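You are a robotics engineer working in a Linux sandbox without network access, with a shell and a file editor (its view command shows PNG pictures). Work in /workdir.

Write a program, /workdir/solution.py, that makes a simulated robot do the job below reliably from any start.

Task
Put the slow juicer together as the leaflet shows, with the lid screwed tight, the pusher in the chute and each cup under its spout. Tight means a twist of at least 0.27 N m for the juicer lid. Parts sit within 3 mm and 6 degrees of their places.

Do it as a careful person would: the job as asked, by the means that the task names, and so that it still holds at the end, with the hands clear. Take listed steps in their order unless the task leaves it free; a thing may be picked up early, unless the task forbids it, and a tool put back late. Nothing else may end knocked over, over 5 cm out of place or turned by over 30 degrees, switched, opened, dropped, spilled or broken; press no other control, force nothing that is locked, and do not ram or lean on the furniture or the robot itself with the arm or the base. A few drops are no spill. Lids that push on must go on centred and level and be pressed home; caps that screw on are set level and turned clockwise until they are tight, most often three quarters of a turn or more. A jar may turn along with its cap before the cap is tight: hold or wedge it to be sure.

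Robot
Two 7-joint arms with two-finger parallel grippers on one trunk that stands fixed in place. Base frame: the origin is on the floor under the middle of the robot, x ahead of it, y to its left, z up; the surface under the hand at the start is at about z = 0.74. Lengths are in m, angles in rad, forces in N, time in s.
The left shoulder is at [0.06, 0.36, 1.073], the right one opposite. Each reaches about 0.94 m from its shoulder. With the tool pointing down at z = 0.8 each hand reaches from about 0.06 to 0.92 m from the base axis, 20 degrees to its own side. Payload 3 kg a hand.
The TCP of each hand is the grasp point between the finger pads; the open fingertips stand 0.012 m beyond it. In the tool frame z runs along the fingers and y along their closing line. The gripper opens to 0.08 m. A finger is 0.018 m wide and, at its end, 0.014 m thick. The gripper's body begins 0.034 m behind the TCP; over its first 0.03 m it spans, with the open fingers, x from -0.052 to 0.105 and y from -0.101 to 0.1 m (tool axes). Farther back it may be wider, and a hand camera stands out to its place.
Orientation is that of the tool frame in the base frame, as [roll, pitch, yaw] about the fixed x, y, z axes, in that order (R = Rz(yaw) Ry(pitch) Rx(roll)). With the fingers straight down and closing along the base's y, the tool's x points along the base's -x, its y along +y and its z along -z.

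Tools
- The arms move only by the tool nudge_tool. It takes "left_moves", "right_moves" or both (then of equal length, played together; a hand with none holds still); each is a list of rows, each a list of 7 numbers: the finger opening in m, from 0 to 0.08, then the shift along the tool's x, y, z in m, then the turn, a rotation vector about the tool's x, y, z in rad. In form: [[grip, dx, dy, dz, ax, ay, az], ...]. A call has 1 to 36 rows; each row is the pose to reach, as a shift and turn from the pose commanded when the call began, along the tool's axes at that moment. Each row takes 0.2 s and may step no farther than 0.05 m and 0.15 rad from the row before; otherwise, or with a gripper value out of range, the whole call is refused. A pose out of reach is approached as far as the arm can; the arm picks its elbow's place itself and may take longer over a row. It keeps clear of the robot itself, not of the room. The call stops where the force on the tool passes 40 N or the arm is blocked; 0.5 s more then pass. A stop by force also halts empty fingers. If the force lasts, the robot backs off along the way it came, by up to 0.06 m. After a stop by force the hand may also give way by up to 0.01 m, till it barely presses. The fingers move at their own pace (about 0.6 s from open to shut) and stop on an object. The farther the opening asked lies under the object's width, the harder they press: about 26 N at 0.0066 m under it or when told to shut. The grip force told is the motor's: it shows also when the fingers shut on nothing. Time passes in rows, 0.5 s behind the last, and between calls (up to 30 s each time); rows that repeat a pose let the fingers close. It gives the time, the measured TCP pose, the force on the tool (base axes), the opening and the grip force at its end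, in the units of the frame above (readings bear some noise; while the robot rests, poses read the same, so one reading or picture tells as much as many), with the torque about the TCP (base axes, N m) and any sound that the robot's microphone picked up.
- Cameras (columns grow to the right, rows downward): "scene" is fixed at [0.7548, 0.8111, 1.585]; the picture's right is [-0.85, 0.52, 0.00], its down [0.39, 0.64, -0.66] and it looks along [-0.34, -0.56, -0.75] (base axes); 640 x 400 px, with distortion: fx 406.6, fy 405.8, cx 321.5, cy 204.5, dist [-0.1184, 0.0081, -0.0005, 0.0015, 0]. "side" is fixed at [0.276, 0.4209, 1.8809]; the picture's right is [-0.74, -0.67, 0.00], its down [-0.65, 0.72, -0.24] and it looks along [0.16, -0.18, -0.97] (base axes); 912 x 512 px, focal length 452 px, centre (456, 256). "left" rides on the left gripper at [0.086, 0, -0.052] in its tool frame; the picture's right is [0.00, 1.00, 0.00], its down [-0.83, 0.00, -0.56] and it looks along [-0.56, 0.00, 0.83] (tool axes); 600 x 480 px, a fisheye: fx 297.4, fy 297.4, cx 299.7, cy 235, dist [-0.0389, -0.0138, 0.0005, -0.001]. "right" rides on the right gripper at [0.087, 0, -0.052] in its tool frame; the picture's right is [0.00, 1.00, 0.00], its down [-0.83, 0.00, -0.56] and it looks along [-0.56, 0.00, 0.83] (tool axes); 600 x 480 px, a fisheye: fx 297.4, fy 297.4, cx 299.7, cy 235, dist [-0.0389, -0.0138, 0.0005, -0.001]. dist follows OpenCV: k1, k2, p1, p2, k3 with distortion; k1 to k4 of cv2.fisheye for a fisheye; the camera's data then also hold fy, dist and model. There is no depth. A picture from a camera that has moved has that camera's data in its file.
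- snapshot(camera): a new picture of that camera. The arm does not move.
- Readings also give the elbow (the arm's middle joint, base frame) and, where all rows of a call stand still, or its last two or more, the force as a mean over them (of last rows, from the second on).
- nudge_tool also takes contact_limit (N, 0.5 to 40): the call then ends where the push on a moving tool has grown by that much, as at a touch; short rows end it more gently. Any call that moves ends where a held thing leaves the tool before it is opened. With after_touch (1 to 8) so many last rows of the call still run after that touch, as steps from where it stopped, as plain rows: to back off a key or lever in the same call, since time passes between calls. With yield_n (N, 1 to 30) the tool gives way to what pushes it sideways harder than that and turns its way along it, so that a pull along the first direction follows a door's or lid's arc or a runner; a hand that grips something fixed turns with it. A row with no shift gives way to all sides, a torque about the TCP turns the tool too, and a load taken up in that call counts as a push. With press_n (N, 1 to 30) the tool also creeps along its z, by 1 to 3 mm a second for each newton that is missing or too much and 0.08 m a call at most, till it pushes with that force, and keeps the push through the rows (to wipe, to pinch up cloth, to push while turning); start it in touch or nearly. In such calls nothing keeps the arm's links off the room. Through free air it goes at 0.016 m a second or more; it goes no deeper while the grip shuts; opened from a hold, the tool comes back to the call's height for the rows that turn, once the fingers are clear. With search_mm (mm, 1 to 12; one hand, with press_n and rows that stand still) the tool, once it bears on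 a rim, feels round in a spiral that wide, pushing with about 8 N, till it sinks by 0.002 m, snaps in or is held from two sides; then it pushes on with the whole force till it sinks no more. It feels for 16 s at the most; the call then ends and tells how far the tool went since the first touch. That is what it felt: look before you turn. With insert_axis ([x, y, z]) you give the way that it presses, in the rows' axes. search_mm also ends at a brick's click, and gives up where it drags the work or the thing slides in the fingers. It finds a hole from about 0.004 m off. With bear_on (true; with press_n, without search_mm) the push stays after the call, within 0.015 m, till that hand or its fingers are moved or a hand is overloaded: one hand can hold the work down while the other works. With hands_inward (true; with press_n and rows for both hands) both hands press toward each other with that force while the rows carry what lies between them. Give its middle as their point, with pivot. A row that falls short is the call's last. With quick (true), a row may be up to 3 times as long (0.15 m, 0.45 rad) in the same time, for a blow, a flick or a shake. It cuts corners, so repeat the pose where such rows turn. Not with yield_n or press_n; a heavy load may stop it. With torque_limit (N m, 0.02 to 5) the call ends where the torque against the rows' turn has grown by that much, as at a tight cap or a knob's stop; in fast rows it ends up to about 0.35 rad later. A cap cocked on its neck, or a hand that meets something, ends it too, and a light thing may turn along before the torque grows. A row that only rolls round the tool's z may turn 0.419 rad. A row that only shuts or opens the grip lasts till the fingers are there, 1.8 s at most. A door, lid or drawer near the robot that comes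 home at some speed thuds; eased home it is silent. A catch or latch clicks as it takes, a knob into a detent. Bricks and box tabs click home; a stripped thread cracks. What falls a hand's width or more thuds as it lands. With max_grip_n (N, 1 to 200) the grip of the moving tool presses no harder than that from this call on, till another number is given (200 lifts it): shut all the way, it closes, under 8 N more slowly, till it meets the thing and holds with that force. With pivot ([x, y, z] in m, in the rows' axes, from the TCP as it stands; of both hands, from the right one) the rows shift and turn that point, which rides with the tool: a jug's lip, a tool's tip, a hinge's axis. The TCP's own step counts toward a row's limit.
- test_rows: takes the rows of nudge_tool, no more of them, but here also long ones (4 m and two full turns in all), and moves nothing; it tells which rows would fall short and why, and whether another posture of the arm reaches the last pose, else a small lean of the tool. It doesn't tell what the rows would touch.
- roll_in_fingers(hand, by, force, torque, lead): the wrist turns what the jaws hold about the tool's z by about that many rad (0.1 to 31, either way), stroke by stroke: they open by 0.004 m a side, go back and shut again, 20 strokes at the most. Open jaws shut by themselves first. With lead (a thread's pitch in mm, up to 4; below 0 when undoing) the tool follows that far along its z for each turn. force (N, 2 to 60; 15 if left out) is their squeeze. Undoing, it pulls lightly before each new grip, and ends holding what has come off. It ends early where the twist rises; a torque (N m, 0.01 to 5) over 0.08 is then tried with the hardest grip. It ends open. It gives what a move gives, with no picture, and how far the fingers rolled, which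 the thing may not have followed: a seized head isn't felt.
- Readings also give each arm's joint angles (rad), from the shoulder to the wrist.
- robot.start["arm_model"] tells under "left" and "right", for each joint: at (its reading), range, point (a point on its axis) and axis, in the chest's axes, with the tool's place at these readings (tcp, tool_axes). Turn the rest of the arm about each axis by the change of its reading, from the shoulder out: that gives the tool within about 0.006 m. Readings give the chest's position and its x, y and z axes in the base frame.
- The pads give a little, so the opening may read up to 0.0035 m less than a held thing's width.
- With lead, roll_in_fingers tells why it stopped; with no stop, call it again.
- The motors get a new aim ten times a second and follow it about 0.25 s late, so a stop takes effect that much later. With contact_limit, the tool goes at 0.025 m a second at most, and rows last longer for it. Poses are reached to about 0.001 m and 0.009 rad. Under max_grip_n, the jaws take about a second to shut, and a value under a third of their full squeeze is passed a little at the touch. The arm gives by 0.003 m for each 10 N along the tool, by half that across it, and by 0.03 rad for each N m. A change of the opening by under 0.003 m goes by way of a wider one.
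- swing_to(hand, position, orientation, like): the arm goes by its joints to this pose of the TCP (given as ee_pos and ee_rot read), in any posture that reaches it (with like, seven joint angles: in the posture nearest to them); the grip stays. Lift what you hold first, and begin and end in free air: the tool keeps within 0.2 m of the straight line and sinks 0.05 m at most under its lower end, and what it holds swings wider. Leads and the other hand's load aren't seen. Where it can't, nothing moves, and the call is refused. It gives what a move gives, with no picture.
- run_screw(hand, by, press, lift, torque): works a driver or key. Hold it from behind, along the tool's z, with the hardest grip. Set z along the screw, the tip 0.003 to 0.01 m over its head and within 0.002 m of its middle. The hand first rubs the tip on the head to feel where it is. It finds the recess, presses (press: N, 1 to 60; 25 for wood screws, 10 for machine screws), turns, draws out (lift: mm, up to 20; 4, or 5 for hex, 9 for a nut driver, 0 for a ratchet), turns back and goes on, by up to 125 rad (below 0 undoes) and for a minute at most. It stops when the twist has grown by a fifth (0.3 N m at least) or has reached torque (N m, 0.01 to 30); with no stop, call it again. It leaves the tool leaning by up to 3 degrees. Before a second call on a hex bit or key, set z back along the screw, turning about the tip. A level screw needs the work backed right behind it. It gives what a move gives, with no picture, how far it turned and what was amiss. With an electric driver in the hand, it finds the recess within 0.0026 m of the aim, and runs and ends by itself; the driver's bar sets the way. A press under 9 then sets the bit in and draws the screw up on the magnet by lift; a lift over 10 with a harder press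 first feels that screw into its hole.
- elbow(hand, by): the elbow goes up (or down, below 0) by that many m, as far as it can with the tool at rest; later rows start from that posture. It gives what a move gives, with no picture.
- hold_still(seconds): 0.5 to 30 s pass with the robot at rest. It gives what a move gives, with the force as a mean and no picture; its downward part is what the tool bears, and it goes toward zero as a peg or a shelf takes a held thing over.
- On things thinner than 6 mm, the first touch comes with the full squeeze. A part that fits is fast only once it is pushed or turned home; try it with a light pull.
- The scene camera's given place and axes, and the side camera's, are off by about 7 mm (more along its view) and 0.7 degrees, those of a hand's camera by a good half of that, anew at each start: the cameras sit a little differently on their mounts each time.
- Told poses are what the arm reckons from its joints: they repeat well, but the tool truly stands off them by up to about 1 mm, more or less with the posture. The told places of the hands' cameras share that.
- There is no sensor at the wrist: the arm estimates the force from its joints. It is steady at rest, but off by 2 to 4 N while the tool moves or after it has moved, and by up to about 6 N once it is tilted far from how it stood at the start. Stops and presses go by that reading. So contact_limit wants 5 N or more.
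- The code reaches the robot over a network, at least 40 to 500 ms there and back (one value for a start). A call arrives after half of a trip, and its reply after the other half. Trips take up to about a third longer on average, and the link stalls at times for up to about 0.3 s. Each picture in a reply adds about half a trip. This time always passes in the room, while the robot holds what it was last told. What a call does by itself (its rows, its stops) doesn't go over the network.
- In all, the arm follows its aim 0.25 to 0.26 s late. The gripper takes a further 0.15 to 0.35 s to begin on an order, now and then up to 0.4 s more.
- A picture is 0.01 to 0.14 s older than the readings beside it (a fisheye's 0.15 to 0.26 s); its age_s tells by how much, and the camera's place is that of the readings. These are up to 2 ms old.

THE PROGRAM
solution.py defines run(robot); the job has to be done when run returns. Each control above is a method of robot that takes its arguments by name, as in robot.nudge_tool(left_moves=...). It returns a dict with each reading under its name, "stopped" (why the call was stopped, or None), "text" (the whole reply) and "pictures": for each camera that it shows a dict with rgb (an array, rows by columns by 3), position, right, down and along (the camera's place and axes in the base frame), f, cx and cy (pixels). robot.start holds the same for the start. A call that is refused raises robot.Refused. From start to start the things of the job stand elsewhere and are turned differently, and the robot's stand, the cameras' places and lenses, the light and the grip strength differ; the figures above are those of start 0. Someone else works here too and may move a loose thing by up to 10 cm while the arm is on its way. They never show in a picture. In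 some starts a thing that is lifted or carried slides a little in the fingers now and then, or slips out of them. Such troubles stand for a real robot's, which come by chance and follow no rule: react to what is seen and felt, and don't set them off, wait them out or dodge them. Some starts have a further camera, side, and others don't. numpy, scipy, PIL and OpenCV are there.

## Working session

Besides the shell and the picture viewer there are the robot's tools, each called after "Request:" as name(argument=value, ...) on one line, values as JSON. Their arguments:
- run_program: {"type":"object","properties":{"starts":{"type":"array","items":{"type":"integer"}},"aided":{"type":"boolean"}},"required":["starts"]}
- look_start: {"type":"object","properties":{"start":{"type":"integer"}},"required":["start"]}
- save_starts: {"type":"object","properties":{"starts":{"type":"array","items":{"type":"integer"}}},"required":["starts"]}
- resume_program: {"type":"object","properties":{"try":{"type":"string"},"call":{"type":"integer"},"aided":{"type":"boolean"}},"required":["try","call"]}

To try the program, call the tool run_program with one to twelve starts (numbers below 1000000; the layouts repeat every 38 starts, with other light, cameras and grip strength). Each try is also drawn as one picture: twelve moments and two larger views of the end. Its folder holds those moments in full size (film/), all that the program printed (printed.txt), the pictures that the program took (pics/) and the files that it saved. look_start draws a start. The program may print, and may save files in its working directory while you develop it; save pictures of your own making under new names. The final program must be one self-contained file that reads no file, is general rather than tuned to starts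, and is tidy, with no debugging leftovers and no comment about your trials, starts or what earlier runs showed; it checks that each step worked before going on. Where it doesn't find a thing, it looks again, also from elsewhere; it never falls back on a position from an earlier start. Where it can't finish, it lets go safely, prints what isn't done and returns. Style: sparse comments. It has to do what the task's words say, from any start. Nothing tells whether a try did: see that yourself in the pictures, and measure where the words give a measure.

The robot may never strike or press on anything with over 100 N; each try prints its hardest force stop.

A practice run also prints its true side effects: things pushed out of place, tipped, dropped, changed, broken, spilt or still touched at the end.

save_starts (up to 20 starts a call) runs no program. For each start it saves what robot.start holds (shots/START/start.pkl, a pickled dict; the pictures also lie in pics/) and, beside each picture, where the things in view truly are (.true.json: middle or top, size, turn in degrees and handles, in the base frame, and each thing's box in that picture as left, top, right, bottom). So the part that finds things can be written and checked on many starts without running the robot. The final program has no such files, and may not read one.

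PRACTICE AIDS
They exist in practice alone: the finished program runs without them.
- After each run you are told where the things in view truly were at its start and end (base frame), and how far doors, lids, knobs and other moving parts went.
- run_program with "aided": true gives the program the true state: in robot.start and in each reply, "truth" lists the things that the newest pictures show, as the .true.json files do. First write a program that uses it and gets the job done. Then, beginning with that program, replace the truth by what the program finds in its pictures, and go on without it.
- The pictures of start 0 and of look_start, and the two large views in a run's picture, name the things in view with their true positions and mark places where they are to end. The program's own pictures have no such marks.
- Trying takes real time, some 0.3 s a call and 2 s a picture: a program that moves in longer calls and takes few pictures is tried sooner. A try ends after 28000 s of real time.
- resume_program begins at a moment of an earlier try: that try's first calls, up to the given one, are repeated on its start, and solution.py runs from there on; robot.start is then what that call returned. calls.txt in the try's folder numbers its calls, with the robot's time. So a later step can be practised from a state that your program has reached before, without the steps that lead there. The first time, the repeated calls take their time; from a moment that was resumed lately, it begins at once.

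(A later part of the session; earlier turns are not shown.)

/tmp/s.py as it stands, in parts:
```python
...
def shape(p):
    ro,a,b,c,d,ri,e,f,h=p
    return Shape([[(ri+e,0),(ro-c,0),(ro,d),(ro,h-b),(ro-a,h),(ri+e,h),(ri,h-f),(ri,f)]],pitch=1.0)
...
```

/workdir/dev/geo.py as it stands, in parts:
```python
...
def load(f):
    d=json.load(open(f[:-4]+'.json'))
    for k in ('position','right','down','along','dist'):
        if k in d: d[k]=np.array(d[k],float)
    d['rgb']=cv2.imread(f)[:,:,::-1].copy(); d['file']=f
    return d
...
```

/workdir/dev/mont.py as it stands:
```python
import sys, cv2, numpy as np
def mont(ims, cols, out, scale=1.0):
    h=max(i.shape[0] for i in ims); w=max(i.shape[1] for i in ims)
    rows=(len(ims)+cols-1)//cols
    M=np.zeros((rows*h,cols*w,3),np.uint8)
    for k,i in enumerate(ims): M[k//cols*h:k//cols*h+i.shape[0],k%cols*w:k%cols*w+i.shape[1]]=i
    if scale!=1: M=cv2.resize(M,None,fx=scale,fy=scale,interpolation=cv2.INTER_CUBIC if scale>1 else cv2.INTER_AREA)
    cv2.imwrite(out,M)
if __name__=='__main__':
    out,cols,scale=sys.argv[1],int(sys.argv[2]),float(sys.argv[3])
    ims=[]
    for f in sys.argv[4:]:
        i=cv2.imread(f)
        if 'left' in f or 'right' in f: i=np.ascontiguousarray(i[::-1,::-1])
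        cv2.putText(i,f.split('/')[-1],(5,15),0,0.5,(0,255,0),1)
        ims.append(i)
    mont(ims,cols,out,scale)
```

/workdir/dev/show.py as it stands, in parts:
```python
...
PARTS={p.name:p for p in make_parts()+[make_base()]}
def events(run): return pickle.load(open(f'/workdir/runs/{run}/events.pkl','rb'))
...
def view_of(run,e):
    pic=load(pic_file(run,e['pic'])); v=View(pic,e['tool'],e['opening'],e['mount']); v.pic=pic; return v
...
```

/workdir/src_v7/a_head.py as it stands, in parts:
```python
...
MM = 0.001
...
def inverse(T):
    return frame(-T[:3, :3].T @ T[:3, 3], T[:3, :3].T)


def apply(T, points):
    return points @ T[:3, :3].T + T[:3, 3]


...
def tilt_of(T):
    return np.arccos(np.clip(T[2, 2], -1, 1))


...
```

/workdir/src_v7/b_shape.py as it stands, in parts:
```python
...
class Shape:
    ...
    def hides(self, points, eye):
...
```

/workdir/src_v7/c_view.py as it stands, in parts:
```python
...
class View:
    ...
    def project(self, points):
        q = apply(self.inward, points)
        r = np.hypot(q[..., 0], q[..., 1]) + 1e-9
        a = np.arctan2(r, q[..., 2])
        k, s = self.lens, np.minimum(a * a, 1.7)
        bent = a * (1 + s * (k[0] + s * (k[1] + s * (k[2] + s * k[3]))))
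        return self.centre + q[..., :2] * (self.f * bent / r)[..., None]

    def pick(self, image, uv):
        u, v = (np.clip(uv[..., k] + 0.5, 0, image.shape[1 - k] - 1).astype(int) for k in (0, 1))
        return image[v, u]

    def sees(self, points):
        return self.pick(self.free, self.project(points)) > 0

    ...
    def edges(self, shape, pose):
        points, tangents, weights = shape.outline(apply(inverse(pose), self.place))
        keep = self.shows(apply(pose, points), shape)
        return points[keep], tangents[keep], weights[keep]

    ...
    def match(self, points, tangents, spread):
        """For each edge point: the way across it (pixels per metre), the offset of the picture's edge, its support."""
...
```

View /workdir/runs/035_start35/film.png

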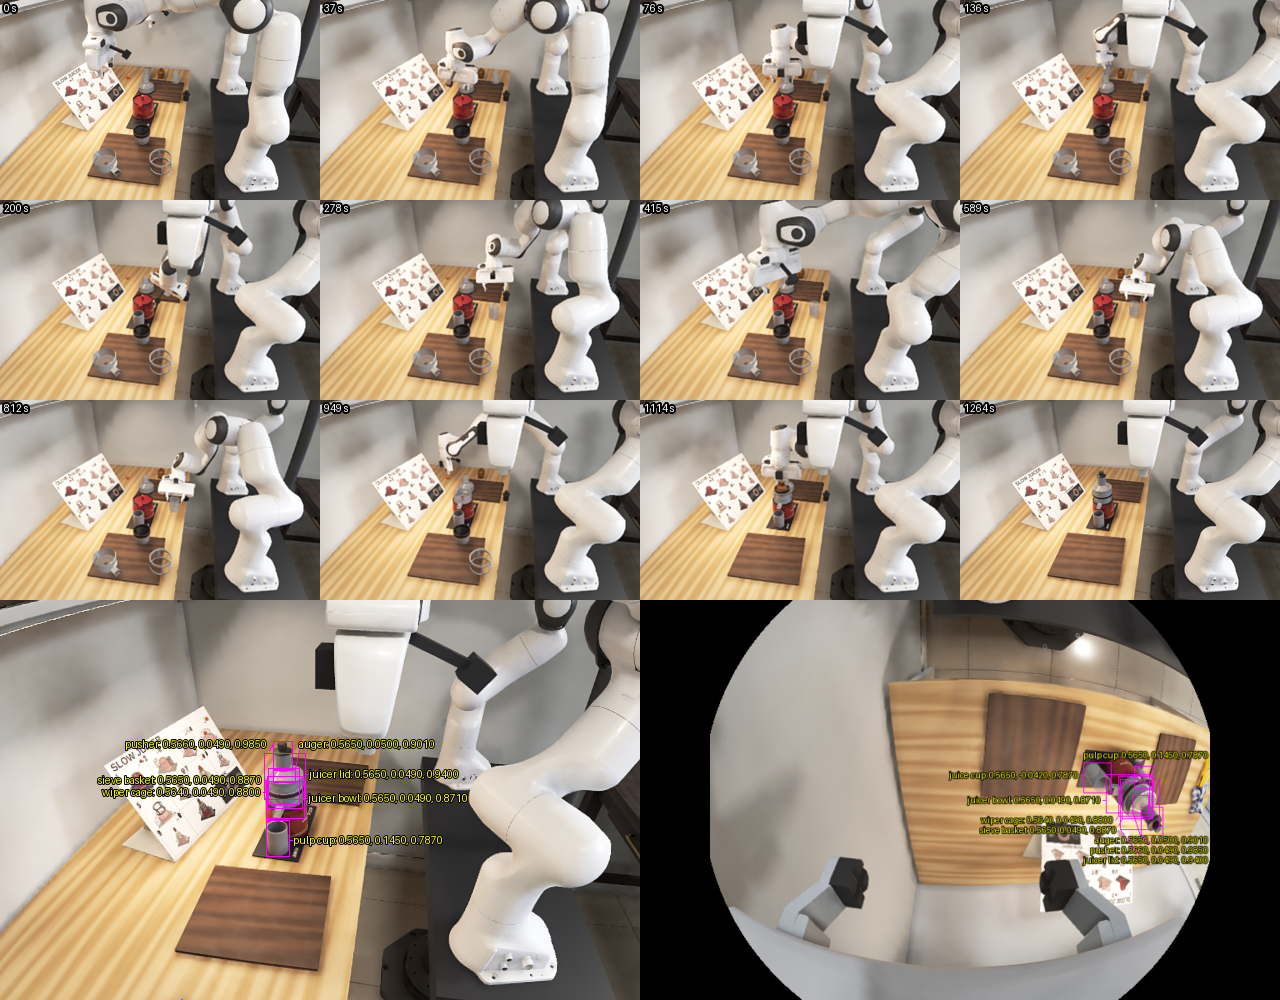

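```bash
cd /workdir && ls runs/035_start35 runs/035_start35/pics | head -80; head -120 runs/035_start35/calls.txt | cut -c1-150; cat dev/pics.py; ls dev
```

```text
runs/035_start35:
calls.txt
film
film.png
pics
printed.txt
solution.py

runs/035_start35/pics:
000_left.json
000_left.png
000_right.json
000_right.png
000_scene.json
000_scene.png
000_side.json
000_side.png
008_left.json
008_left.png
015_left.json
015_left.png
018_left.json
018_left.png
022_left.json
022_left.png
026_left.json
026_left.png
030_left.json
030_left.png
033_left.json
033_left.png
037_left.json
037_left.png
048_right.json
048_right.png
051_right.json
051_right.png
055_right.json
055_right.png
059_right.json
059_right.png
063_right.json
063_right.png
066_right.json
066_right.png
070_right.json
070_right.png
076_right.json
076_right.png
082_right.json
082_right.png
086_right.json
086_right.png
096_right.json
096_right.png
098_right.json
098_right.png
100_right.json
100_right.png
102_right.json
102_right.png
106_right.json
106_right.png
113_right.json
113_right.png
118_right.json
118_right.png
123_right.json
123_right.png
133_right.json
133_right.png
154_left.json
154_left.png
157_left.json
157_left.png
161_left.json
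161_left.png
169_left.json
169_left.png
181_left.json
1 2.5 s nudge_tool
2 3.5 s nudge_tool
3 4.4 s nudge_tool
4 6.4 s nudge_tool
5 8.4 s nudge_tool
6 9.4 s nudge_tool
7 9.5 s snapshot
8 11.8 s nudge_tool
9 14.2 s nudge_tool
10 16.6 s nudge_tool
11 17.6 s nudge_tool
12 17.6 s snapshot
13 19.6 s nudge_tool
14 20.5 s nudge_tool
15 20.6 s snapshot
16 22.5 s nudge_tool
17 23.5 s nudge_tool
18 23.5 s snapshot
19 25.6 s nudge_tool
20 26.8 s swing_to
21 27.8 s nudge_tool
22 27.9 s snapshot
23 30.4 s nudge_tool
24 31.3 s nudge_tool
25 31.4 s snapshot
26 33.7 s nudge_tool
27 34.7 s nudge_tool
28 34.7 s snapshot
29 37.0 s nudge_tool
30 38.0 s nudge_tool
31 38.1 s snapshot
32 44.0 s nudge_tool
33 47.0 s nudge_tool
34 50.1 s nudge_tool
35 51.4 s swing_to
36 52.4 s nudge_tool
37 55.0 s nudge_tool
38 55.9 s nudge_tool
39 56.0 s snapshot
40 57.9 s nudge_tool
41 58.9 s nudge_tool
42 59.0 s snapshot
43 60.8 s nudge_tool
44 61.8 s nudge_tool
45 61.9 s snapshot
46 64.1 s nudge_tool
47 65.3 s swing_to
48 66.3 s nudge_tool
49 66.3 s snapshot
50 68.9 s nudge_tool
51 69.8 s nudge_tool
52 69.9 s snapshot
53 72.2 s nudge_tool
54 73.2 s nudge_tool
55 73.2 s snapshot
56 75.5 s nudge_tool
57 76.5 s nudge_tool
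58 76.6 s snapshot
59 112.2 s nudge_tool
60 113.4 s nudge_tool
61 114.8 s swing_to
62 115.7 s nudge_tool
63 115.8 s snapshot
64 117.1 s nudge_tool
65 120.1 s nudge_tool
66 123.1 s nudge_tool
67 124.1 s nudge_tool
68 124.1 s snapshot
69 128.6 s nudge_tool
70 129.8 s nudge_tool
71 129.8 s snapshot
72 130.9 s nudge_tool
73 133.0 s nudge_tool
74 134.4 s nudge_tool
75 135.6 s nudge_tool
76 144.2 s nudge_tool
77 145.5 s swing_to
78 146.5 s nudge_tool
79 146.6 s snapshot
80 148.4 s nudge_tool
81 148.5 s snapshot
82 149.7 s nudge_tool
83 149.8 s snapshot
84 151.4 s nudge_tool
85 151.5 s snapshot
86 153.4 s nudge_tool
87 155.2 s nudge_tool
88 155.2 s snapshot
89 157.3 s nudge_tool
90 160.5 s nudge_tool
91 163.8 s nudge_tool
92 165.2 s swing_to
93 166.2 s nudge_tool
94 166.2 s snapshot
95 170.7 s nudge_tool
96 172.4 s swing_to
97 173.4 s nudge_tool
98 173.5 s snapshot
99 183.6 s nudge_tool
100 185.2 s swing_to
101 186.6 s nudge_tool
102 186.6 s snapshot
103 187.7 s nudge_tool
104 189.7 s nudge_tool
105 191.7 s nudge_tool
106 192.9 s nudge_tool
107 199.7 s nudge_tool
108 201.1 s nudge_tool
109 202.9 s swing_to
110 204.1 s nudge_tool
111 204.1 s snapshot
112 205.3 s nudge_tool
113 207.7 s nudge_tool
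114 209.1 s nudge_tool
115 210.7 s nudge_tool
116 212.1 s nudge_tool
117 213.7 s nudge_tool
118 215.7 s nudge_tool
119 220.5 s nudge_tool
120 221.9 s swing_to
"""pics.py RUN call call ... -> v/a.png"""
from show import *
ims=[]
for a in sys.argv[1:]:
    if 'start' in a: run=a; continue
    im=cv2.imread(pic_file(run,int(a)))[::-1,::-1].copy(); cv2.putText(im,f'{run} {a}',(3,14),0,0.5,(255,255,0),1); ims.append(im)
mont(ims,min(len(ims),3 if len(ims)>4 else 2),'/workdir/v/a.png')
ba.py
build.py
cal1.py
calls.py
cases.pkl
col.py
debug.py
e1.py
e2.py
e3.py
e4.py
e5.py
e5h.py
e6.py
e7.py
eyes003.pkl
fit0.py
geo.py
h1.py
joint.pkl
joint.py
lay.py
lg.sh
lib0.py
mont.py
old_solution.py
pics.py
s1.py
scan.py
shape1.pkl
shape1.py
shapes.py
show.py
t_97.py
t_98.py
t_cal.py
t_case.py
t_cases.py
t_cup.py
t_fall.py
t_fallen.py
t_find.py
t_flip.py
t_gap.py
t_gap2.py
t_look.py
t_lost.py
t_plan.py
t_press.py
t_probe.py
t_screw.py
t_screw2.py
t_seal.py
t_sieve.py
t_spot.py
t_tones.py
t_way.py
t_why.py
t_wind.py
tones.pkl
util.py
```

```bash
cd /workdir/dev && cat show.py; echo ------; cat t_find.py; echo ------; cat debug.py; echo -----; cat t_tones.py; cat ../runs/035_start35/pics/015_left.json | head -50
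```

```text
"""show.py RUN kind name|pic... -> v/a.png"""
from util import *
exec(src('d'))
PARTS={p.name:p for p in make_parts()+[make_base()]}
def events(run): return pickle.load(open(f'/workdir/runs/{run}/events.pkl','rb'))
def pic_file(run,n):
    calls=[int(l.split()[0]) for l in open(f'/workdir/runs/{run}/calls.txt') if 'snapshot' in l]
    files=sorted((f for f in glob.glob(f'/workdir/runs/{run}/pics/*.png') if not f.split('/')[-1].startswith('000')),key=lambda f:int(f.split('/')[-1].split('_')[0]))
    return dict(zip(calls[::-1],files[::-1]))[n]
def view_of(run,e):
    pic=load(pic_file(run,e['pic'])); v=View(pic,e['tool'],e['opening'],e['mount']); v.pic=pic; return v
if __name__=='__main__':
    run=sys.argv[1]; ims=[]; seen=set()
    for e in events(run):
        if (str(e['pic']) in sys.argv[2:] or (e['kind'] in sys.argv[2:] and (e['name'] in sys.argv[2:] or len(sys.argv)==3))) and e['pic'] not in seen:
            seen.add(e['pic']); v=view_of(run,e); im=overlay(v,[(PARTS[e['name']].shape,e['pose'])],size=400,pad=25)
            cv2.putText(im,f"{e['pic']} {e['kind']}",(3,12),0,0.45,(255,255,0),1); ims.append(im)
    mont(ims[:12],min(len(ims),3 if len(ims)<10 else 4),'/workdir/v/a.png')
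------
from util import *
exec(src('d'))
from t_cal import sets
from lay import things
TN={'base':'slow juicer base','bowl':'juicer bowl','juice cup':'juice cup','pulp cup':'pulp cup','cage':'wiper cage','sieve':'sieve basket','seal':'shaft seal','lid':'juicer lid','pusher':'pusher','auger':'auger'}
par,mounts=pickle.load(open('dev/joint.pkl','rb')); SETS=sets(); ims=[]
for j in range(0,12,2):
    st,_,b,_,T=SETS[j]; V=[]; parts=make_parts(); base=make_base(); T={**things(st),**T}
    for k in (j,j+1):
        W=SETS[k][3]; o=[]
        for sub in ([2,3,4,5,6,7,8],[1,2,3,5,7],[1,2,4,6,8],[1,2,3,7]):
            pose,m=calibrate(base.shape,frame(b),[W[i] for i in sub]); c=cam_in_tool(SETS[k][1],st); q=apply(inverse(c),np.array([0,0,0.05]))
            o.append(np.round(c[:3,:3]@(apply(m,q)-apply(mounts[k],q))*1000,1))
        print('cal',*o)
        for v in W: v.mount(mounts[k])
        V+=W[:3]
    base.pose=pose
    grid=table_grid(b[:2]+[0.02,-0.04],(0.32,0.64)); print('start',st,end=': '); taken=[base]; t0=time.time()
    for i in (5,4,7,1,2,0,6,3,8):
        p=parts[i]; p.pose=P=search(p,V,[(grid,taken)]); t=T.get(TN[p.name])
        if P is None: print(p.name,'NONE',end=' | '); continue
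        taken.append(p)
        print('%s %.2f d%.0f t%.0f/%d'%(p.name,merit(p,P,nearest_views(V,p.centre())),np.linalg.norm(p.centre(P)-t['centre'])*1000,np.degrees(tilt_of(P)),t['tilt']),end=' | ')
    print('%.1fs'%(time.time()-t0)); t0=time.time()
    items=[]
    for y,n in ((0.3,'juicer basket board'),(-0.3,'juicer lid board')):
        P=find_board(V,b+[0,y,0]); items.append((BOARD_SHAPE,P)); print('   board',vec(P)[[0,1,5]],T.get(n,{}).get('centre'),np.radians(T.get(n,{'yaw':0})['yaw']+90).round(3))
    P=find_leaflet(V,b+[0.2,0,0]); t=T.get('slow juicer leaflet'); print('   leaflet',apply(P,np.array([0.1635,0,0])),np.degrees(np.arctan2(-P[0,1],P[1,1]))-90,t and (t['centre'],t['yaw']),'%.1fs'%(time.time()-t0))
    ims.append(overlay(V[2],items+[(Shape(boxes=[(0,327,-210,210,-1,0)],pitch=8),P)],size=600,whole=True))
mont(ims,3,'v/a.png')
------


# ================= debugging harness (development only)
import pickle, time, base64, traceback, zlib
np.set_printoptions(suppress=True, linewidth=200, precision=3)
TN = {'base': 'slow juicer base', 'bowl': 'juicer bowl', 'cage': 'wiper cage', 'sieve': 'sieve basket', 'seal': 'shaft seal', 'lid': 'juicer lid'}
class D:
    n = RESUME_CALL; clock = 0.0; depth = 0; truth = {}; events = []; job = None; log = None; states = {}; pic = 0; sup = 0; last = None; calls = []; scores = []
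def say(*a):
    print('%3d %5.0f' % (D.n, D.clock), '  ' * D.depth, *a, file=D.log, flush=True)
def mm(v): return np.round(np.array(v) * 1000, 1)
def ps(T): return 'p%s t%.1f y%.0f' % (mm(T[:3, 3] - [0, 0, TABLE]), np.degrees(tilt_of(T)), np.degrees(yaw_of(T)))
def tl(T): return 'p%s lean%.0f y%.0f' % (np.round(mm(T[:3, 3] - [0, 0, TABLE])), 180 - np.degrees(tilt_of(T)), np.degrees(yaw_of(T @ frame(R=DOWN))))
def err(part, pose=None):
    pose = part.pose if pose is None else pose
    if pose is None: return 'None'
    t = D.truth.get(TN.get(part.name, part.name)); s = ps(pose)
    if t: s += ' | err%s true t%s y%s' % (np.round(mm(part.centre(pose) - t['centre'])), t['tilt'], t['yaw'])
    return s
class Spy:
    def __init__(s, robot): s._r = robot; s.start = robot.start; s.Refused = robot.Refused
    def __getattr__(s, name):
        f = getattr(s._r, name)
        def call(**k):
            D.n += 1
            try: r = f(**k)
            except s._r.Refused as e:
                say('REFUSED', name, e); raise
            D.clock = r.get('clock', D.clock); D.last = r
            if name == 'snapshot':
                D.pic = D.n
                D.truth = {t['name']: t for t in (r.get('truth') or [])}
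            if name != 'snapshot':
                D.calls.append((D.n, name, k, {a: b for a, b in r.items() if a not in ('pictures', 'truth', 'text')}))
            side = k.get('hand') or ('left' if 'left_moves' in k else 'right')
            feel = {a: b for a, b in k.items() if not a.endswith('moves')}
            if name != 'snapshot' and name != 'test_rows' and (r.get('stopped') or (feel and name != 'swing_to' and feel != {'contact_limit': 10})):
                extra = [l for l in r['text'].split('\n') if 'sound' in l or 'heard' in l]
                say('.', name if name != 'nudge_tool' else '', feel if name == 'nudge_tool' else np.round(np.array(r[side + '_joint angles']) - k.get('like', 0), 2), 'z%.1f' % ((r[side + '_ee_pos'][2] - TABLE) * 1000), 'F', r[side + '_ft_force'], 'T', r[side + '_ft_torque'], 'w', r[side + '_gripper_width'], (r.get('stopped') or '').replace('the force on the tool changed by as much as was asked', 'CONTACT').split(';')[0][:110], *extra)
            elif name == 'nudge_tool':
                extra = [l for l in r['text'].split('\n') if 'sound' in l or 'heard' in l or 'short' in l]
                if extra: say('.', *extra)
            return r
        return call
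def trace(cls, name, after=None, before=None):
    f = getattr(cls, name)
    def g(*a, **k):
        if before: before(*a, **k)
        D.depth += bool(before)
        try: r = f(*a, **k)
        except Trouble as t:
            if not hasattr(t, 'told'): say('TROUBLE in', name, t, 'sup %.2f' % D.sup); t.told = 1
            raise
        finally: D.depth -= bool(before)
        if after: after(r, *a, **k)
        return r
    setattr(cls, name, g)
def event(kind, view, part, pose):
    D.events.append(dict(kind=kind, pic=view.pic, side=view.side, tool=view.tool, opening=view.opening, mount=inverse(view.told) @ view.pose, name=part.name, pose=pose))
    pickle.dump(D.events, open('events.pkl', 'wb'))
def state(job):
    return dict(poses={p.name: p.pose for p in job.named.values()}, seated=[p.name for p in job.seated], boards=[b.pose for b in job.boards], leaflets=[b.pose for b in job.leaflets],
                arms=[dict(camera=a.camera, offset=a.offset, mount=a.mount, grip=a.grip, parked=a.parked) for a in job.arms])
def on_assemble(job, part):
    if getattr(D, 'part', None) is not part:
        say('=====', part.name); D.states[part.name] = (D.n, state(job)); pickle.dump(D.states, open('states.pkl', 'wb'))
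    D.part = part
def on_look(view, arm, *a):
    view.pic, view.side = D.pic, arm.side
def on_bearings(r, job):
    for p in job.named.values(): say(p.name, err(p))
    for b in job.boards + job.leaflets: say('sheet', ps(b.pose))
    for a in job.arms: say('mount', mm(a.mount[:3, 3]), mm(turn_of(a.mount[:3, :3])))
def on_inspect(views, job, part):
    say('seen', part.name, err(part), 'merit', [round(float(merit(part, part.pose, [v])), 2) for v in views])
    for v in views: event('inspect', v, part, part.pose)
def on_plan(plan, job, part, pose, *a, **k):
    D.plans -= 1
    if D.plans == 0: say('plan', None if plan is None else ('%.1f' % plan.cost, plan.pick.arm.side, tl(pose @ plan.pick.grip), 'seat' if plan.seats else 'RELAY ' + ps(plan.goal), tl(plan.goal @ plan.pick.grip)))
def pre_plan(*a, **k): D.plans += 1
D.plans = 0
_support = support
def support(*a):
    D.sup = _support(*a); return D.sup
def on_take(plan, job, part, *a, **k):
    D.grip = plan.pick.grip; arm = plan.pick.arm
    say('took', part.name, ps(part.pose), 'pre %.2f' % D.sup, 'w %.1f' % (arm.width * 1000), 'q', np.round(arm.joints, 2))
def follow(shape, expected, others, view, margin, freedom, axes=np.eye(3)):
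    poses = [fit(shape, expected, [view], (3, 2, 1.5, 1, 1), freedom, axes)]
    poses += [fit(shape, pose, [view], (10, 8, 6, 4, 3, 2, 1.5, 1, 1), freedom, axes) for pose in [expected] + others]
    scores = np.array([support(shape, pose, [view]) for pose in poses])
    best = scores.argmax() if scores.max() > scores[0] + margin else 0
    D.scores = 's0 %.2f max %.2f k%d' % (scores[0], scores.max(), best)
    return scores[best], poses[best]
def on_gauge(view, job, arm, nested=False):
    part = arm.load; pose = arm.pose @ arm.held; d = arm.held @ D.grip
    say('gaugeN' if nested else 'gauge', err(part, pose), 'slid', mm(apply(arm.held, D.grip[:3, 3])), mm(turn_of(d[:3, :3])).round(), D.scores, 'w %.1f' % (arm.width * 1000))
    event('gauge', view, part, pose)
def on_target(T, job, part, view):
    say('target', mm(T[:2, 3]), 'base', mm(job.base.pose[:2, 3]))
def on_sits(r, job, arm):
    part = D.part
    say('sits', r, err(part), 'off seat', mm(part.pose[:3, 3] - job.seat_of(part)[:3, 3]), D.scores)
    event('sits', D.view, part, part.pose)
def keep_view(view, arm, *a): on_look(view, arm); D.view = view
trace(Arm, 'look', keep_view)
trace(Job, 'attempt', None, on_assemble)
trace(Job, 'get_bearings', on_bearings)
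trace(Job, 'find_base', lambda r, job: say('base', err(job.base, r)))
trace(Job, 'inspect', on_inspect)
trace(Job, 'refresh', lambda r, job, part, views: say('refresh', part.name, r, err(part)))
trace(Job, 'plan', on_plan, pre_plan)
trace(Job, 'take', on_take)
trace(Job, 'gauge', on_gauge)
trace(Job, 'target', on_target)
trace(Job, 'release', on_sits)
trace(Job, 'press_home', lambda r, job, arm, tool: say('pressed', r, 'proud %.1f' % ((arm.pose[2, 3] - tool[2, 3]) * 1000)))
for _n in ('carry', 'put_down', 'insert', 'recover', 'make_room', 'screw', 'find_key', 'grip_afresh'):
    if hasattr(Job, _n): trace(Job, _n, None, (lambda *a, _n=_n, **k: say(_n)) if _n in ('put_down', 'make_room', 'grip_afresh') else None)
if RESUME_STATE:
    def restore(job):
        s = pickle.loads(zlib.decompress(base64.b64decode(RESUME_STATE)))
        for n, T in s['poses'].items(): job.named[n].pose = T
        job.seated = [job.named[n] for n in s['seated']]
        job.boards = [Thing(BOARD_SHAPE, T) for T in s['boards']]; job.leaflets = [Thing(LEAFLET_SHAPE, T) for T in s['leaflets']]
        for a, d in zip(job.arms, s['arms']): a.__dict__.update(d)
    Job.get_bearings = restore
if DROPS:
    _play = Arm.play; rng = np.random.default_rng(); dropped = set()
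    def play(arm, poses, **feel):
        part = arm.load
        if part is not None and len(poses) > 7 and not feel and part.name not in dropped and (DROPS == ['all'] or part.name.split()[0] in DROPS):
            z = np.array([(T @ arm.held)[2, 3] - TABLE for T in poses]); ks = np.flatnonzero(z > 0.07)
            if len(ks):
                dropped.add(part.name); k = min(int(rng.choice(ks)), 33); rows = []
                for i, pose in enumerate(poses[:k + 2]):
                    step = inverse(arm.pose) @ pose
                    rows.append([arm.grip if i < k - 1 else min(0.08, arm.width + 0.008), *step[:3, 3].tolist(), *turn_of(step[:3, :3]).tolist()])
                rows += [rows[-1]] * 2
                if np.linalg.norm(rows[-1][4:]) < 3:
                    say('DROP', part.name, ps(poses[k] @ arm.held))
                    arm.read(arm.robot.nudge_tool(**{arm.side + '_moves': rows[:36]}))
                    return _play(arm, [raised(arm.pose, 0.02), raised(arm.pose, 0.03)] + [raised(arm.pose, 0.03)] * 4)
        return _play(arm, poses, **feel)
    Arm.play = play
    _attempt = Job.attempt; fails = Counter()
    def go_on(job, part):
        fails[part.name] += 1
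        if fails[part.name] > 8 or part.pose is None and fails[part.name] > 1:
            say('GIVEN UP', part.name)
            if part.name in ('bowl', 'cage', 'lid'): raise KeyboardInterrupt
            job.recover(); job.parts.remove(part); return False
        if _attempt(job, part): fails[part.name] = 0; return True
    Job.attempt = go_on
if KNOCK:
    _attempt2 = Job.attempt
    def knocked(job, part):
        if KNOCK and part.name == KNOCK[0]:
            KNOCK.clear()
            for cup in job.parts[:2]:
                say('KNOCK', cup.name); job.seated.remove(cup); job.inspect(cup); job.carry(job.take(cup, seats=False))
            return False
        return _attempt2(job, part)
    Job.attempt = knocked
_run = run
def run(robot):
    D.log = open('log.txt', 'w'); t0 = time.time()
    spy = Spy(robot)
    if START:
        s0 = pickle.loads(zlib.decompress(base64.b64decode(START))); spy.start = {**s0, **spy.start, 'pictures': s0['pictures']}
    try: _run(spy)
    except KeyboardInterrupt: pass
    except Exception:
        say(traceback.format_exc()); raise
    pickle.dump(D.calls, open('calls.pkl', 'wb'))
    say('END real %.0f cpu %.0f' % (time.time() - t0, time.process_time()))
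-----
from show import *
import os
from multiprocessing import Pool
def one(run):
    out=[]
    try: ev=events(run)
    except Exception: return out
    seen=Counter()
    for e in ev:
        if e['kind']!='inspect' or seen[e['name']]>=2 or tilt_of(e['pose'])>0.5: continue
        seen[e['name']]+=1
        try: v=view_of(run,e)
        except Exception: continue
        p=PARTS[e['name']]; pts=apply(e['pose'],p.spots); t=v.pick(v.tone,v.project(pts[v.shows(pts,p.shape)]))
        rgb=np.float32(v.pic['rgb']); tone=np.log(cv2.GaussianBlur(rgb,(0,0),0.7)+12)@np.float32([[1/3,1/3,1/3],[1,-1,0],[0,1,-1]]).T
        if len(t): out.append((run,e['side'],e['name'],t,(tone-v.tone)[200,300]))
    return out
if __name__=='__main__':
    runs=[os.path.basename(d) for d in sorted(glob.glob('/workdir/runs/0*')) if int(os.path.basename(d)[:3]) in (18,19,21,22,23,25,26)]
    with Pool(2) as P: R=sum(P.map(one,runs),[])
    pickle.dump(R,open('tones.pkl','wb'))
    for n,p in PARTS.items():
        rows=[r for r in R if r[2]==n]
        if not rows: continue
        M=np.array([r[3].mean(0) for r in rows]); L=np.array([likeness(r[3],p.paint).mean() for r in rows])
        print(n,len(rows),'model',p.paint,'\n   lo',np.round(np.percentile(M,1,0),2),'med',np.round(np.median(M,0),2),'hi',np.round(np.percentile(M,99,0),2),'like',np.round(np.percentile(L,[0,2,10,50]),2))
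    W=np.array([r[4] for r in R]); print('wood',np.round(np.percentile(W,[0,2,50,98,100],0),2))
{"position": [0.4179, 0.4908, 1.0793], "right": [0.0017, 1.0, -0.0036], "down": [0.9429, -0.0004, 0.3332], "along": [0.3332, -0.004, -0.9429], "f": 297.4, "cx": 299.7, "cy": 235.0, "fy": 297.4, "dist": [-0.0389, -0.0138, 0.0005, -0.001], "model": "fisheye", "age_s": 0.219}
```

```bash
cd /workdir/dev && cat util.py | head -70; python3 pics.py 035_start35 39 42 63 68 94 98 
```

```text
import sys, glob, pickle, json, time
sys.path.insert(0,'/workdir/dev')
from geo import load, runpics
from mont import mont
def src(*names):
    return '\n'.join(open(f).read() for n in names for f in sorted(glob.glob(f'/workdir/src/{n}*.py')))
exec(src('a','b','c'))
# camera in the tool frame, from the start readings
def cam_in_tool(side,start):
    s=pickle.load(open(f'/workdir/shots/{start}/start.pkl','rb')); p=s['pictures'][side]
    T=frame(s[side+'_ee_pos'],Rotation.from_euler('xyz',s[side+'_ee_rot']).as_matrix())
    return inverse(T)@frame(p['position'],np.array([p[k] for k in ('right','down','along')]).T)
def mkview(pic,start,opening=0.08,mount=np.eye(4)):
    side='left' if 'left' in pic['file'] else 'right'
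    told=frame(pic['position'],np.array([pic[k] for k in ('right','down','along')]).T)
    v=View(pic,told@inverse(cam_in_tool(side,start)),opening,mount); v.pic=pic; v.side=side
    return v
def overlay(v,items,size=470,pad=10,whole=False):
    es=[(v.project(apply(T,e[0])),e[2]) for S,T in items for e in [v.edges(S,T)]]
    uv=np.vstack([e[0] for e in es]); w=np.concatenate([e[1] for e in es])
    if whole or len(uv)==0: lo=np.zeros(2); k=size/600; sz=(size,int(size*0.8))
    else: lo=uv.min(0)-pad; k=size/(uv.max(0)+pad-lo).max(); sz=(size,size)
    rgb=np.float32(v.pic['rgb'])*(0.6+0.4*v.free[...,None])
    im=cv2.warpAffine(rgb,np.array([[k,0,-k*lo[0]],[0,k,-k*lo[1]]]),sz,flags=cv2.INTER_CUBIC); im=(255*(np.clip(im,0,255)/255.)**0.75).astype(np.uint8)[:,:,::-1].copy()
    for u,ww in zip((uv-lo)*k,w): cv2.circle(im,(int(round(u[0]*8)),int(round(u[1]*8))),6,(0,255,0) if ww>0.5 else (255,120,0),-1,cv2.LINE_AA,3)
    return np.ascontiguousarray(im[::-1,::-1])
def vec(T): return np.round(np.r_[T[:3,3],turn_of(T[:3,:3])]*1000,1)
np.set_printoptions(suppress=True,linewidth=200,precision=3)
```

View /workdir/v/a.png

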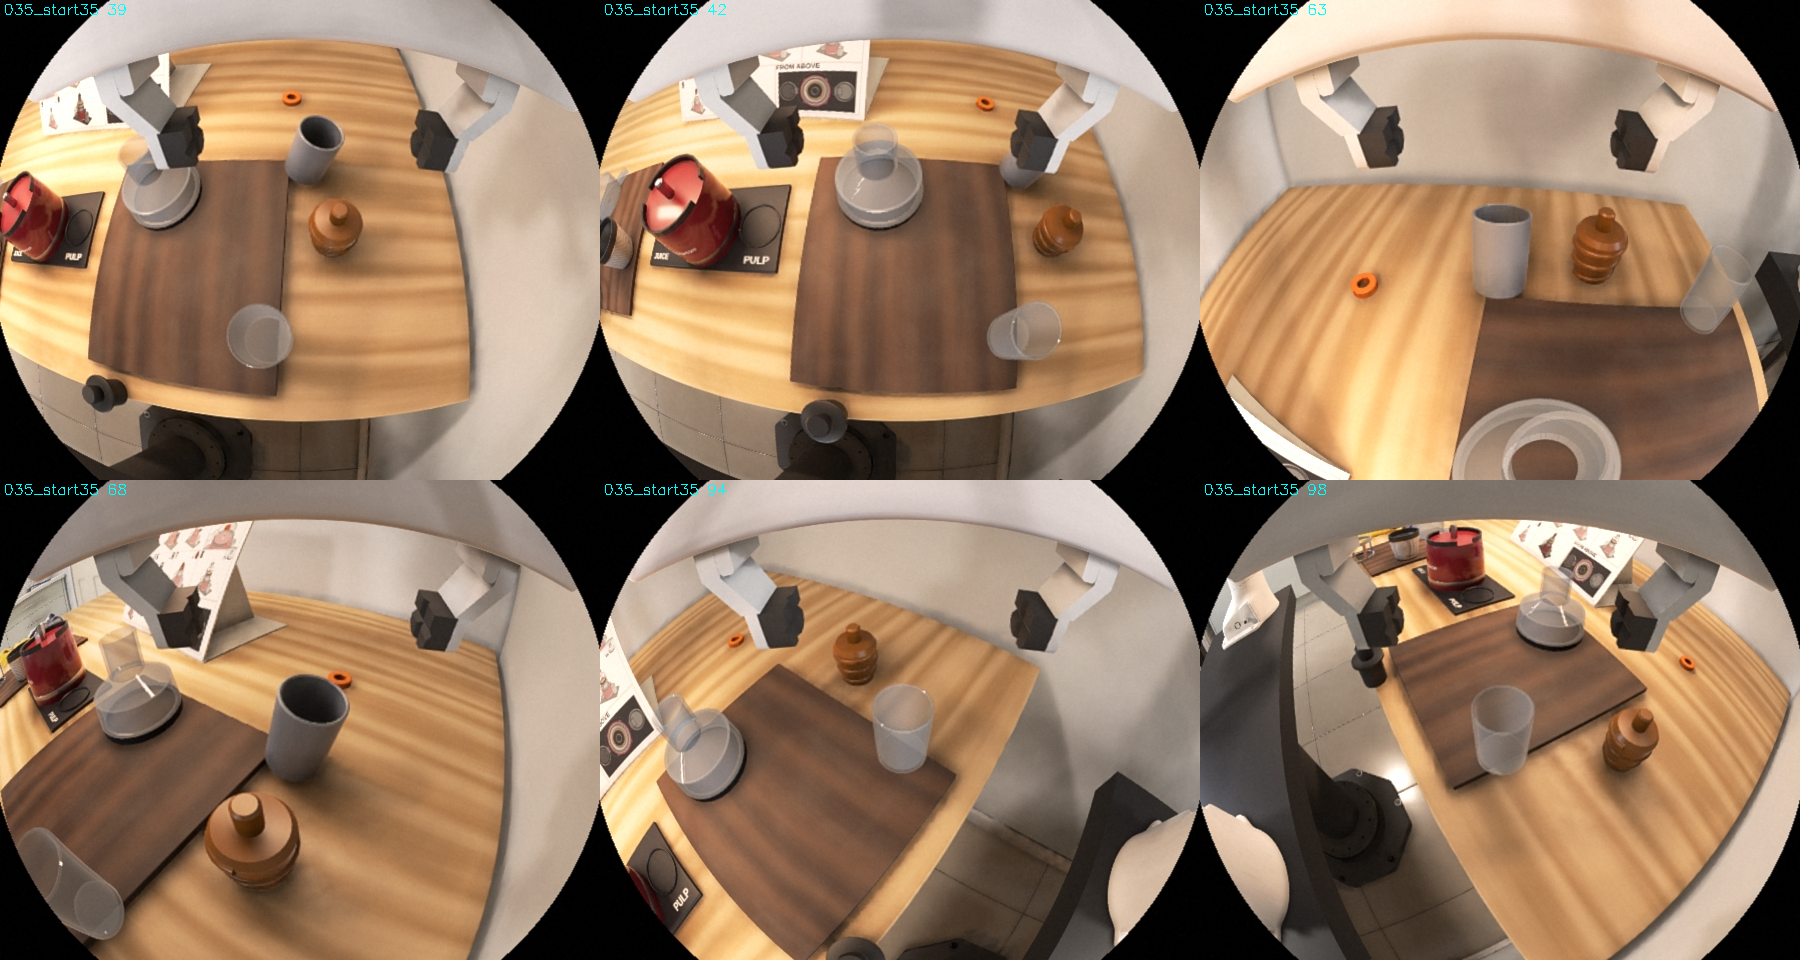

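```bash
cd /workdir/dev && cat > t_ident.py <<'EOF'
from show import *
import os
from multiprocessing import Pool
J,Pp=PARTS['juice cup'],PARTS['pulp cup']
def feats(pose,v):
    eye=apply(inverse(pose),v.place)
    pts,tan,w=v.edges(J.detail,pose)
    hid=Pp.shape.hides(pts,eye)
    out={}
    if hid.sum()>5:
        out['thru']=v.match(apply(pose,pts[hid]),tan[hid]@pose[:3,:3].T,1.0)[2].mean()
    else: out['thru']=np.nan
    out['n']=hid.sum()
    a=np.arctan2(eye[1],eye[0])+np.linspace(-0.7,0.7,7)
    ring=lambda r,z:np.c_[r*np.cos(a),r*np.sin(a),0*a+z]*MM
    outer=np.vstack([ring(27.5,z) for z in (30,45,60)]); inner=np.vstack([ring(-24.4,z) for z in (50,58,66)])
    inner=inner[~Pp.shape.hides(inner,eye)]
    for k,p in (('out',outer),('in',inner)):
        p=apply(pose,p); p=p[v.sees(p)]
        out[k]=np.median(v.pick(v.tone,v.project(p)),0) if len(p) else np.full(3,np.nan)
    out['elev']=np.degrees(np.arctan2(eye[2]-0.078,np.hypot(*eye[:2])))
    return out
def one(run):
    out=[]
    try: ev=events(run)
    except Exception: return out
    done=set()
    for e in ev:
        if e['kind']!='inspect' or 'cup' not in e['name'] or (e['pic'],e['name']) in done: continue
        done.add((e['pic'],e['name']))
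        try: v=view_of(run,e)
        except Exception: continue
        out.append(dict(run=run,pic=e['pic'],name=e['name'],tilt=tilt_of(e['pose']),**feats(e['pose'],v)))
    return out
if __name__=='__main__':
    runs=[os.path.basename(d) for d in sorted(glob.glob('/workdir/runs/0*')) if int(os.path.basename(d)[:3])>=12]
    with Pool(2) as P: R=sum(P.map(one,runs),[])
    pickle.dump(R,open('ident.pkl','wb'))
    for up in (1,0):
      for n in ('juice cup','pulp cup'):
        rows=[r for r in R if r['name']==n and (r['tilt']<0.5)==up]
        print(n,'upright' if up else 'fallen',len(rows))
        if not rows: continue
        q=lambda x:np.round(np.nanpercentile(x,[0,1,5,50,95,99,100],0).T,2)
        print(' thru',q([r['thru'] for r in rows]),'nan',sum(np.isnan(r['thru']) for r in rows))
        print(' in-out',q([r['in'][0]-r['out'][0] for r in rows]))
        print(' in',q([r['in'][0] for r in rows]))
        print(' out warm',q([r['out'][1]+r['out'][2] for r in rows]))
        print(' elev',q([r['elev'] for r in rows]))
EOF
time python3 t_ident.py; ls ../runs | wc -l
```

```text
juice cup upright 446
 thru [0.02 0.15 0.19 0.34 0.55 0.6  0.63] nan 0
 in-out [-0.38 -0.31 -0.22  0.05  0.25  0.27  1.48]
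 in [-0.61 -0.52 -0.43 -0.05  0.2   0.3   0.41]
 out warm [-0.63 -0.6  -0.57 -0.45 -0.26 -0.14  0.21]
 elev [18.66 33.18 47.58 48.96 66.86 78.01 84.25]
pulp cup upright 348
 thru [0.03 0.05 0.06 0.11 0.25 0.35 0.5 ] nan 0
 in-out [-1.4  -1.24 -1.07 -0.79 -0.51 -0.41  0.32]
 in [-1.71 -1.61 -1.49 -1.18 -0.77 -0.68 -0.62]
 out warm [-0.65 -0.61 -0.57 -0.43 -0.13 -0.04  0.02]
 elev [23.02 32.64 34.03 48.91 82.5  83.54 84.71]
juice cup fallen 8
 thru [0.12 0.12 0.13 0.2  0.29 0.3  0.31] nan 0
 in-out [-0.07 -0.07 -0.07 -0.05 -0.03 -0.03 -0.03]
 in [-0.11 -0.11 -0.11 -0.1  -0.03 -0.03 -0.03]
 out warm [-0.45 -0.45 -0.45 -0.41 -0.34 -0.33 -0.33]
 elev [-37.07 -35.13 -27.37  -5.23  23.98  24.21  24.27]
pulp cup fallen 4
 thru [0.05 0.05 0.06 0.15 0.18 0.18 0.18] nan 0
 in-out [nan nan nan nan nan nan nan]
 in [nan nan nan nan nan nan nan]
 out warm [-0.56 -0.56 -0.56 -0.53 -0.35 -0.33 -0.32]
 elev [-59.91 -59.82 -59.44 -46.86  -8.53  -4.52  -3.52]
184
numpy/lib/_nanfunctions_impl.py:1406: RuntimeWarning: All-NaN slice encountered
  return _nanquantile_unchecked(

real	0m28.381s
user	0m51.168s
sys	0m2.195s
```

```bash
cd /workdir/dev && cat > t_ident2.py <<'EOF'
import pickle, numpy as np
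R=[r for r in pickle.load(open('ident.pkl','rb')) if r['tilt']<0.5]
for r in R: r['s']=2*r['in'][0]-r['out'][0]
for n,sg in (('juice cup',1),('pulp cup',-1)):
    rows=[r for r in R if r['name']==n and not np.isnan(r['s'])]
    print(n,len(rows),np.round(np.percentile([r['s'] for r in rows],[0,1,5,50,95,99,100]),2))
    for r in sorted(rows,key=lambda r:sg*r['s'])[:6]: print('  ',r['run'],r['pic'],'s %.2f in %.2f out %.2f thru %.2f elev %.0f'%(r['s'],r['in'][0],r['out'][0],r['thru'],r['elev']))
EOF
python3 t_ident2.py; grep -n snapshot ../runs/035_start31/calls.txt | tail -22 | tr '\n' ';'; tail -130 ../runs/035_start31/calls.txt | grep -v snapshot | tr '\n' ';' | cut -c1-3000
```

```text
juice cup 446 [-0.89 -0.76 -0.61  0.02  0.33  0.45  1.69]
   017_start7 87 s -0.89 in -0.54 out -0.20 thru 0.32 elev 75
   017_start13 72 s -0.86 in -0.61 out -0.36 thru 0.36 elev 50
   019_start43 66 s -0.79 in -0.48 out -0.17 thru 0.28 elev 66
   025_start81 66 s -0.77 in -0.46 out -0.15 thru 0.36 elev 66
   029_start119 67 s -0.76 in -0.46 out -0.16 thru 0.38 elev 66
   018_start1 75 s -0.76 in -0.48 out -0.21 thru 0.32 elev 48
pulp cup 348 [-2.79 -2.68 -2.51 -1.92 -1.33 -1.21 -0.8 ]
   018_start0 310 s -0.80 in -1.13 out -1.45 thru 0.11 elev 67
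   026_start89 101 s -1.15 in -0.80 out -0.45 thru 0.17 elev 48
   023_start63 92 s -1.19 in -0.72 out -0.25 thru 0.14 elev 48
   022_start65 108 s -1.20 in -0.77 out -0.33 thru 0.03 elev 85
   033_start133 102 s -1.21 in -0.81 out -0.41 thru 0.10 elev 49
   019_start42 104 s -1.24 in -0.75 out -0.26 thru 0.07 elev 49
341:341 609.5 s snapshot;345:345 615.2 s snapshot;348:348 619.2 s snapshot;357:357 638.1 s snapshot;359:359 640.0 s snapshot;361:361 641.6 s snapshot;363:363 643.2 s snapshot;365:365 646.2 s snapshot;376:376 673.7 s snapshot;390:390 699.5 s snapshot;393:393 703.9 s snapshot;402:402 724.5 s snapshot;414:414 748.0 s snapshot;417:417 752.3 s snapshot;427:427 774.3 s snapshot;442:442 803.5 s snapshot;445:445 807.9 s snapshot;450:450 821.2 s snapshot;459:459 841.8 s snapshot;461:461 843.6 s snapshot;463:463 847.6 s snapshot;466:466 851.8 s snapshot;346 618.1 s nudge_tool;347 619.1 s nudge_tool;349 620.4 s nudge_tool;350 622.4 s nudge_tool;351 624.2 s nudge_tool;352 625.4 s nudge_tool;353 633.9 s nudge_tool;354 635.1 s nudge_tool;355 636.7 s swing_to;356 638.0 s nudge_tool;358 639.9 s nudge_tool;360 641.5 s nudge_tool;362 643.1 s nudge_tool;364 646.1 s nudge_tool;366 652.8 s nudge_tool;367 658.8 s nudge_tool;368 664.5 s nudge_tool;369 665.5 s nudge_tool;370 666.5 s nudge_tool;371 667.5 s nudge_tool;372 668.5 s nudge_tool;373 669.5 s nudge_tool;374 671.8 s nudge_tool;375 673.6 s nudge_tool;377 675.3 s nudge_tool;378 676.8 s swing_to;379 679.6 s nudge_tool;380 682.1 s nudge_tool;381 684.1 s nudge_tool;382 685.2 s nudge_tool;383 687.2 s nudge_tool;384 688.7 s swing_to;385 690.7 s nudge_tool;386 691.7 s nudge_tool;387 696.7 s nudge_tool;388 698.4 s swing_to;389 699.4 s nudge_tool;391 702.8 s nudge_tool;392 703.8 s nudge_tool;394 706.8 s nudge_tool;395 710.2 s nudge_tool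;396 711.6 s swing_to;397 715.2 s nudge_tool;398 717.1 s swing_to;399 718.1 s nudge_tool;400 723.2 s nudge_tool;401 724.4 s nudge_tool;403 725.6 s nudge_tool;404 727.6 s nudge_tool;405 729.0 s nudge_tool;406 730.7 s nudge_tool;407 732.5 s nudge_tool;408 735.7 s nudge_tool;409 739.1 s nudge_tool;410 740.1 s nudge_tool;411 745.2 s nudge_tool;412 746.9 s swing_to;413 747.9 s nudge_tool;415 751.2 s nudge_tool;416 752.2 s nudge_tool;418 755.2 s nudge_tool;419 758.6 s nudge_tool;420 760.0 s swing_to;421 763.4 s nudge_tool;422 765.3 s swing_to;423 766.3 s nudge_tool;424 772.0 s nudge_tool;425 773.0 s nudge_tool;426 774.2 s nudge_tool;428 775.5 s nudge_tool;429 777.5 s nudge_tool;430 778.9 s nudge_tool;431 780.5 s nudge_tool;432 782.0 s nudge_tool;433 783.4 s nudge_tool;434 785.0 s nudge_tool;435 786.8 s nudge_tool;436 790.6 s nudge_tool;437 794.6 s nudge_tool;438 795.6 s nudge_tool;439 800.7 s nudge_tool;440 802.4 s swing_to;441 803.4 s nudge_tool;443 806.8 s nudge_tool;444 807.8 s nudge_tool;446 816.2 s nudge_tool;447 818.2 s nudge_tool;448 819.7 s swing_to;449 821.1 s nudge_tool;451 822.4 s nudge_tool;452 824.4 s nudge_tool;453 826.3 s nudge_tool;454 827.5 s nudge_tool;455 837.7 s nudge_tool;456 838.7 s nudge_tool;457 840.7 s swing_to;458 841.7 s nudge_tool;460 843.5 s nudge_tool;462 847.5 s nudge_tool;464 849.9 s nudge_tool;465 851.6 s nudge_tool;467 853.2 s nudge_tool;468 856.0 s nudge_tool;469 857.3 s swing_to;470 860.1 s nudge_tool;471 861.5 s swing_to;472 862.5 s nudge_tool;473 863.6 s nudge_tool;474 864.6 s nudge_tool;
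```

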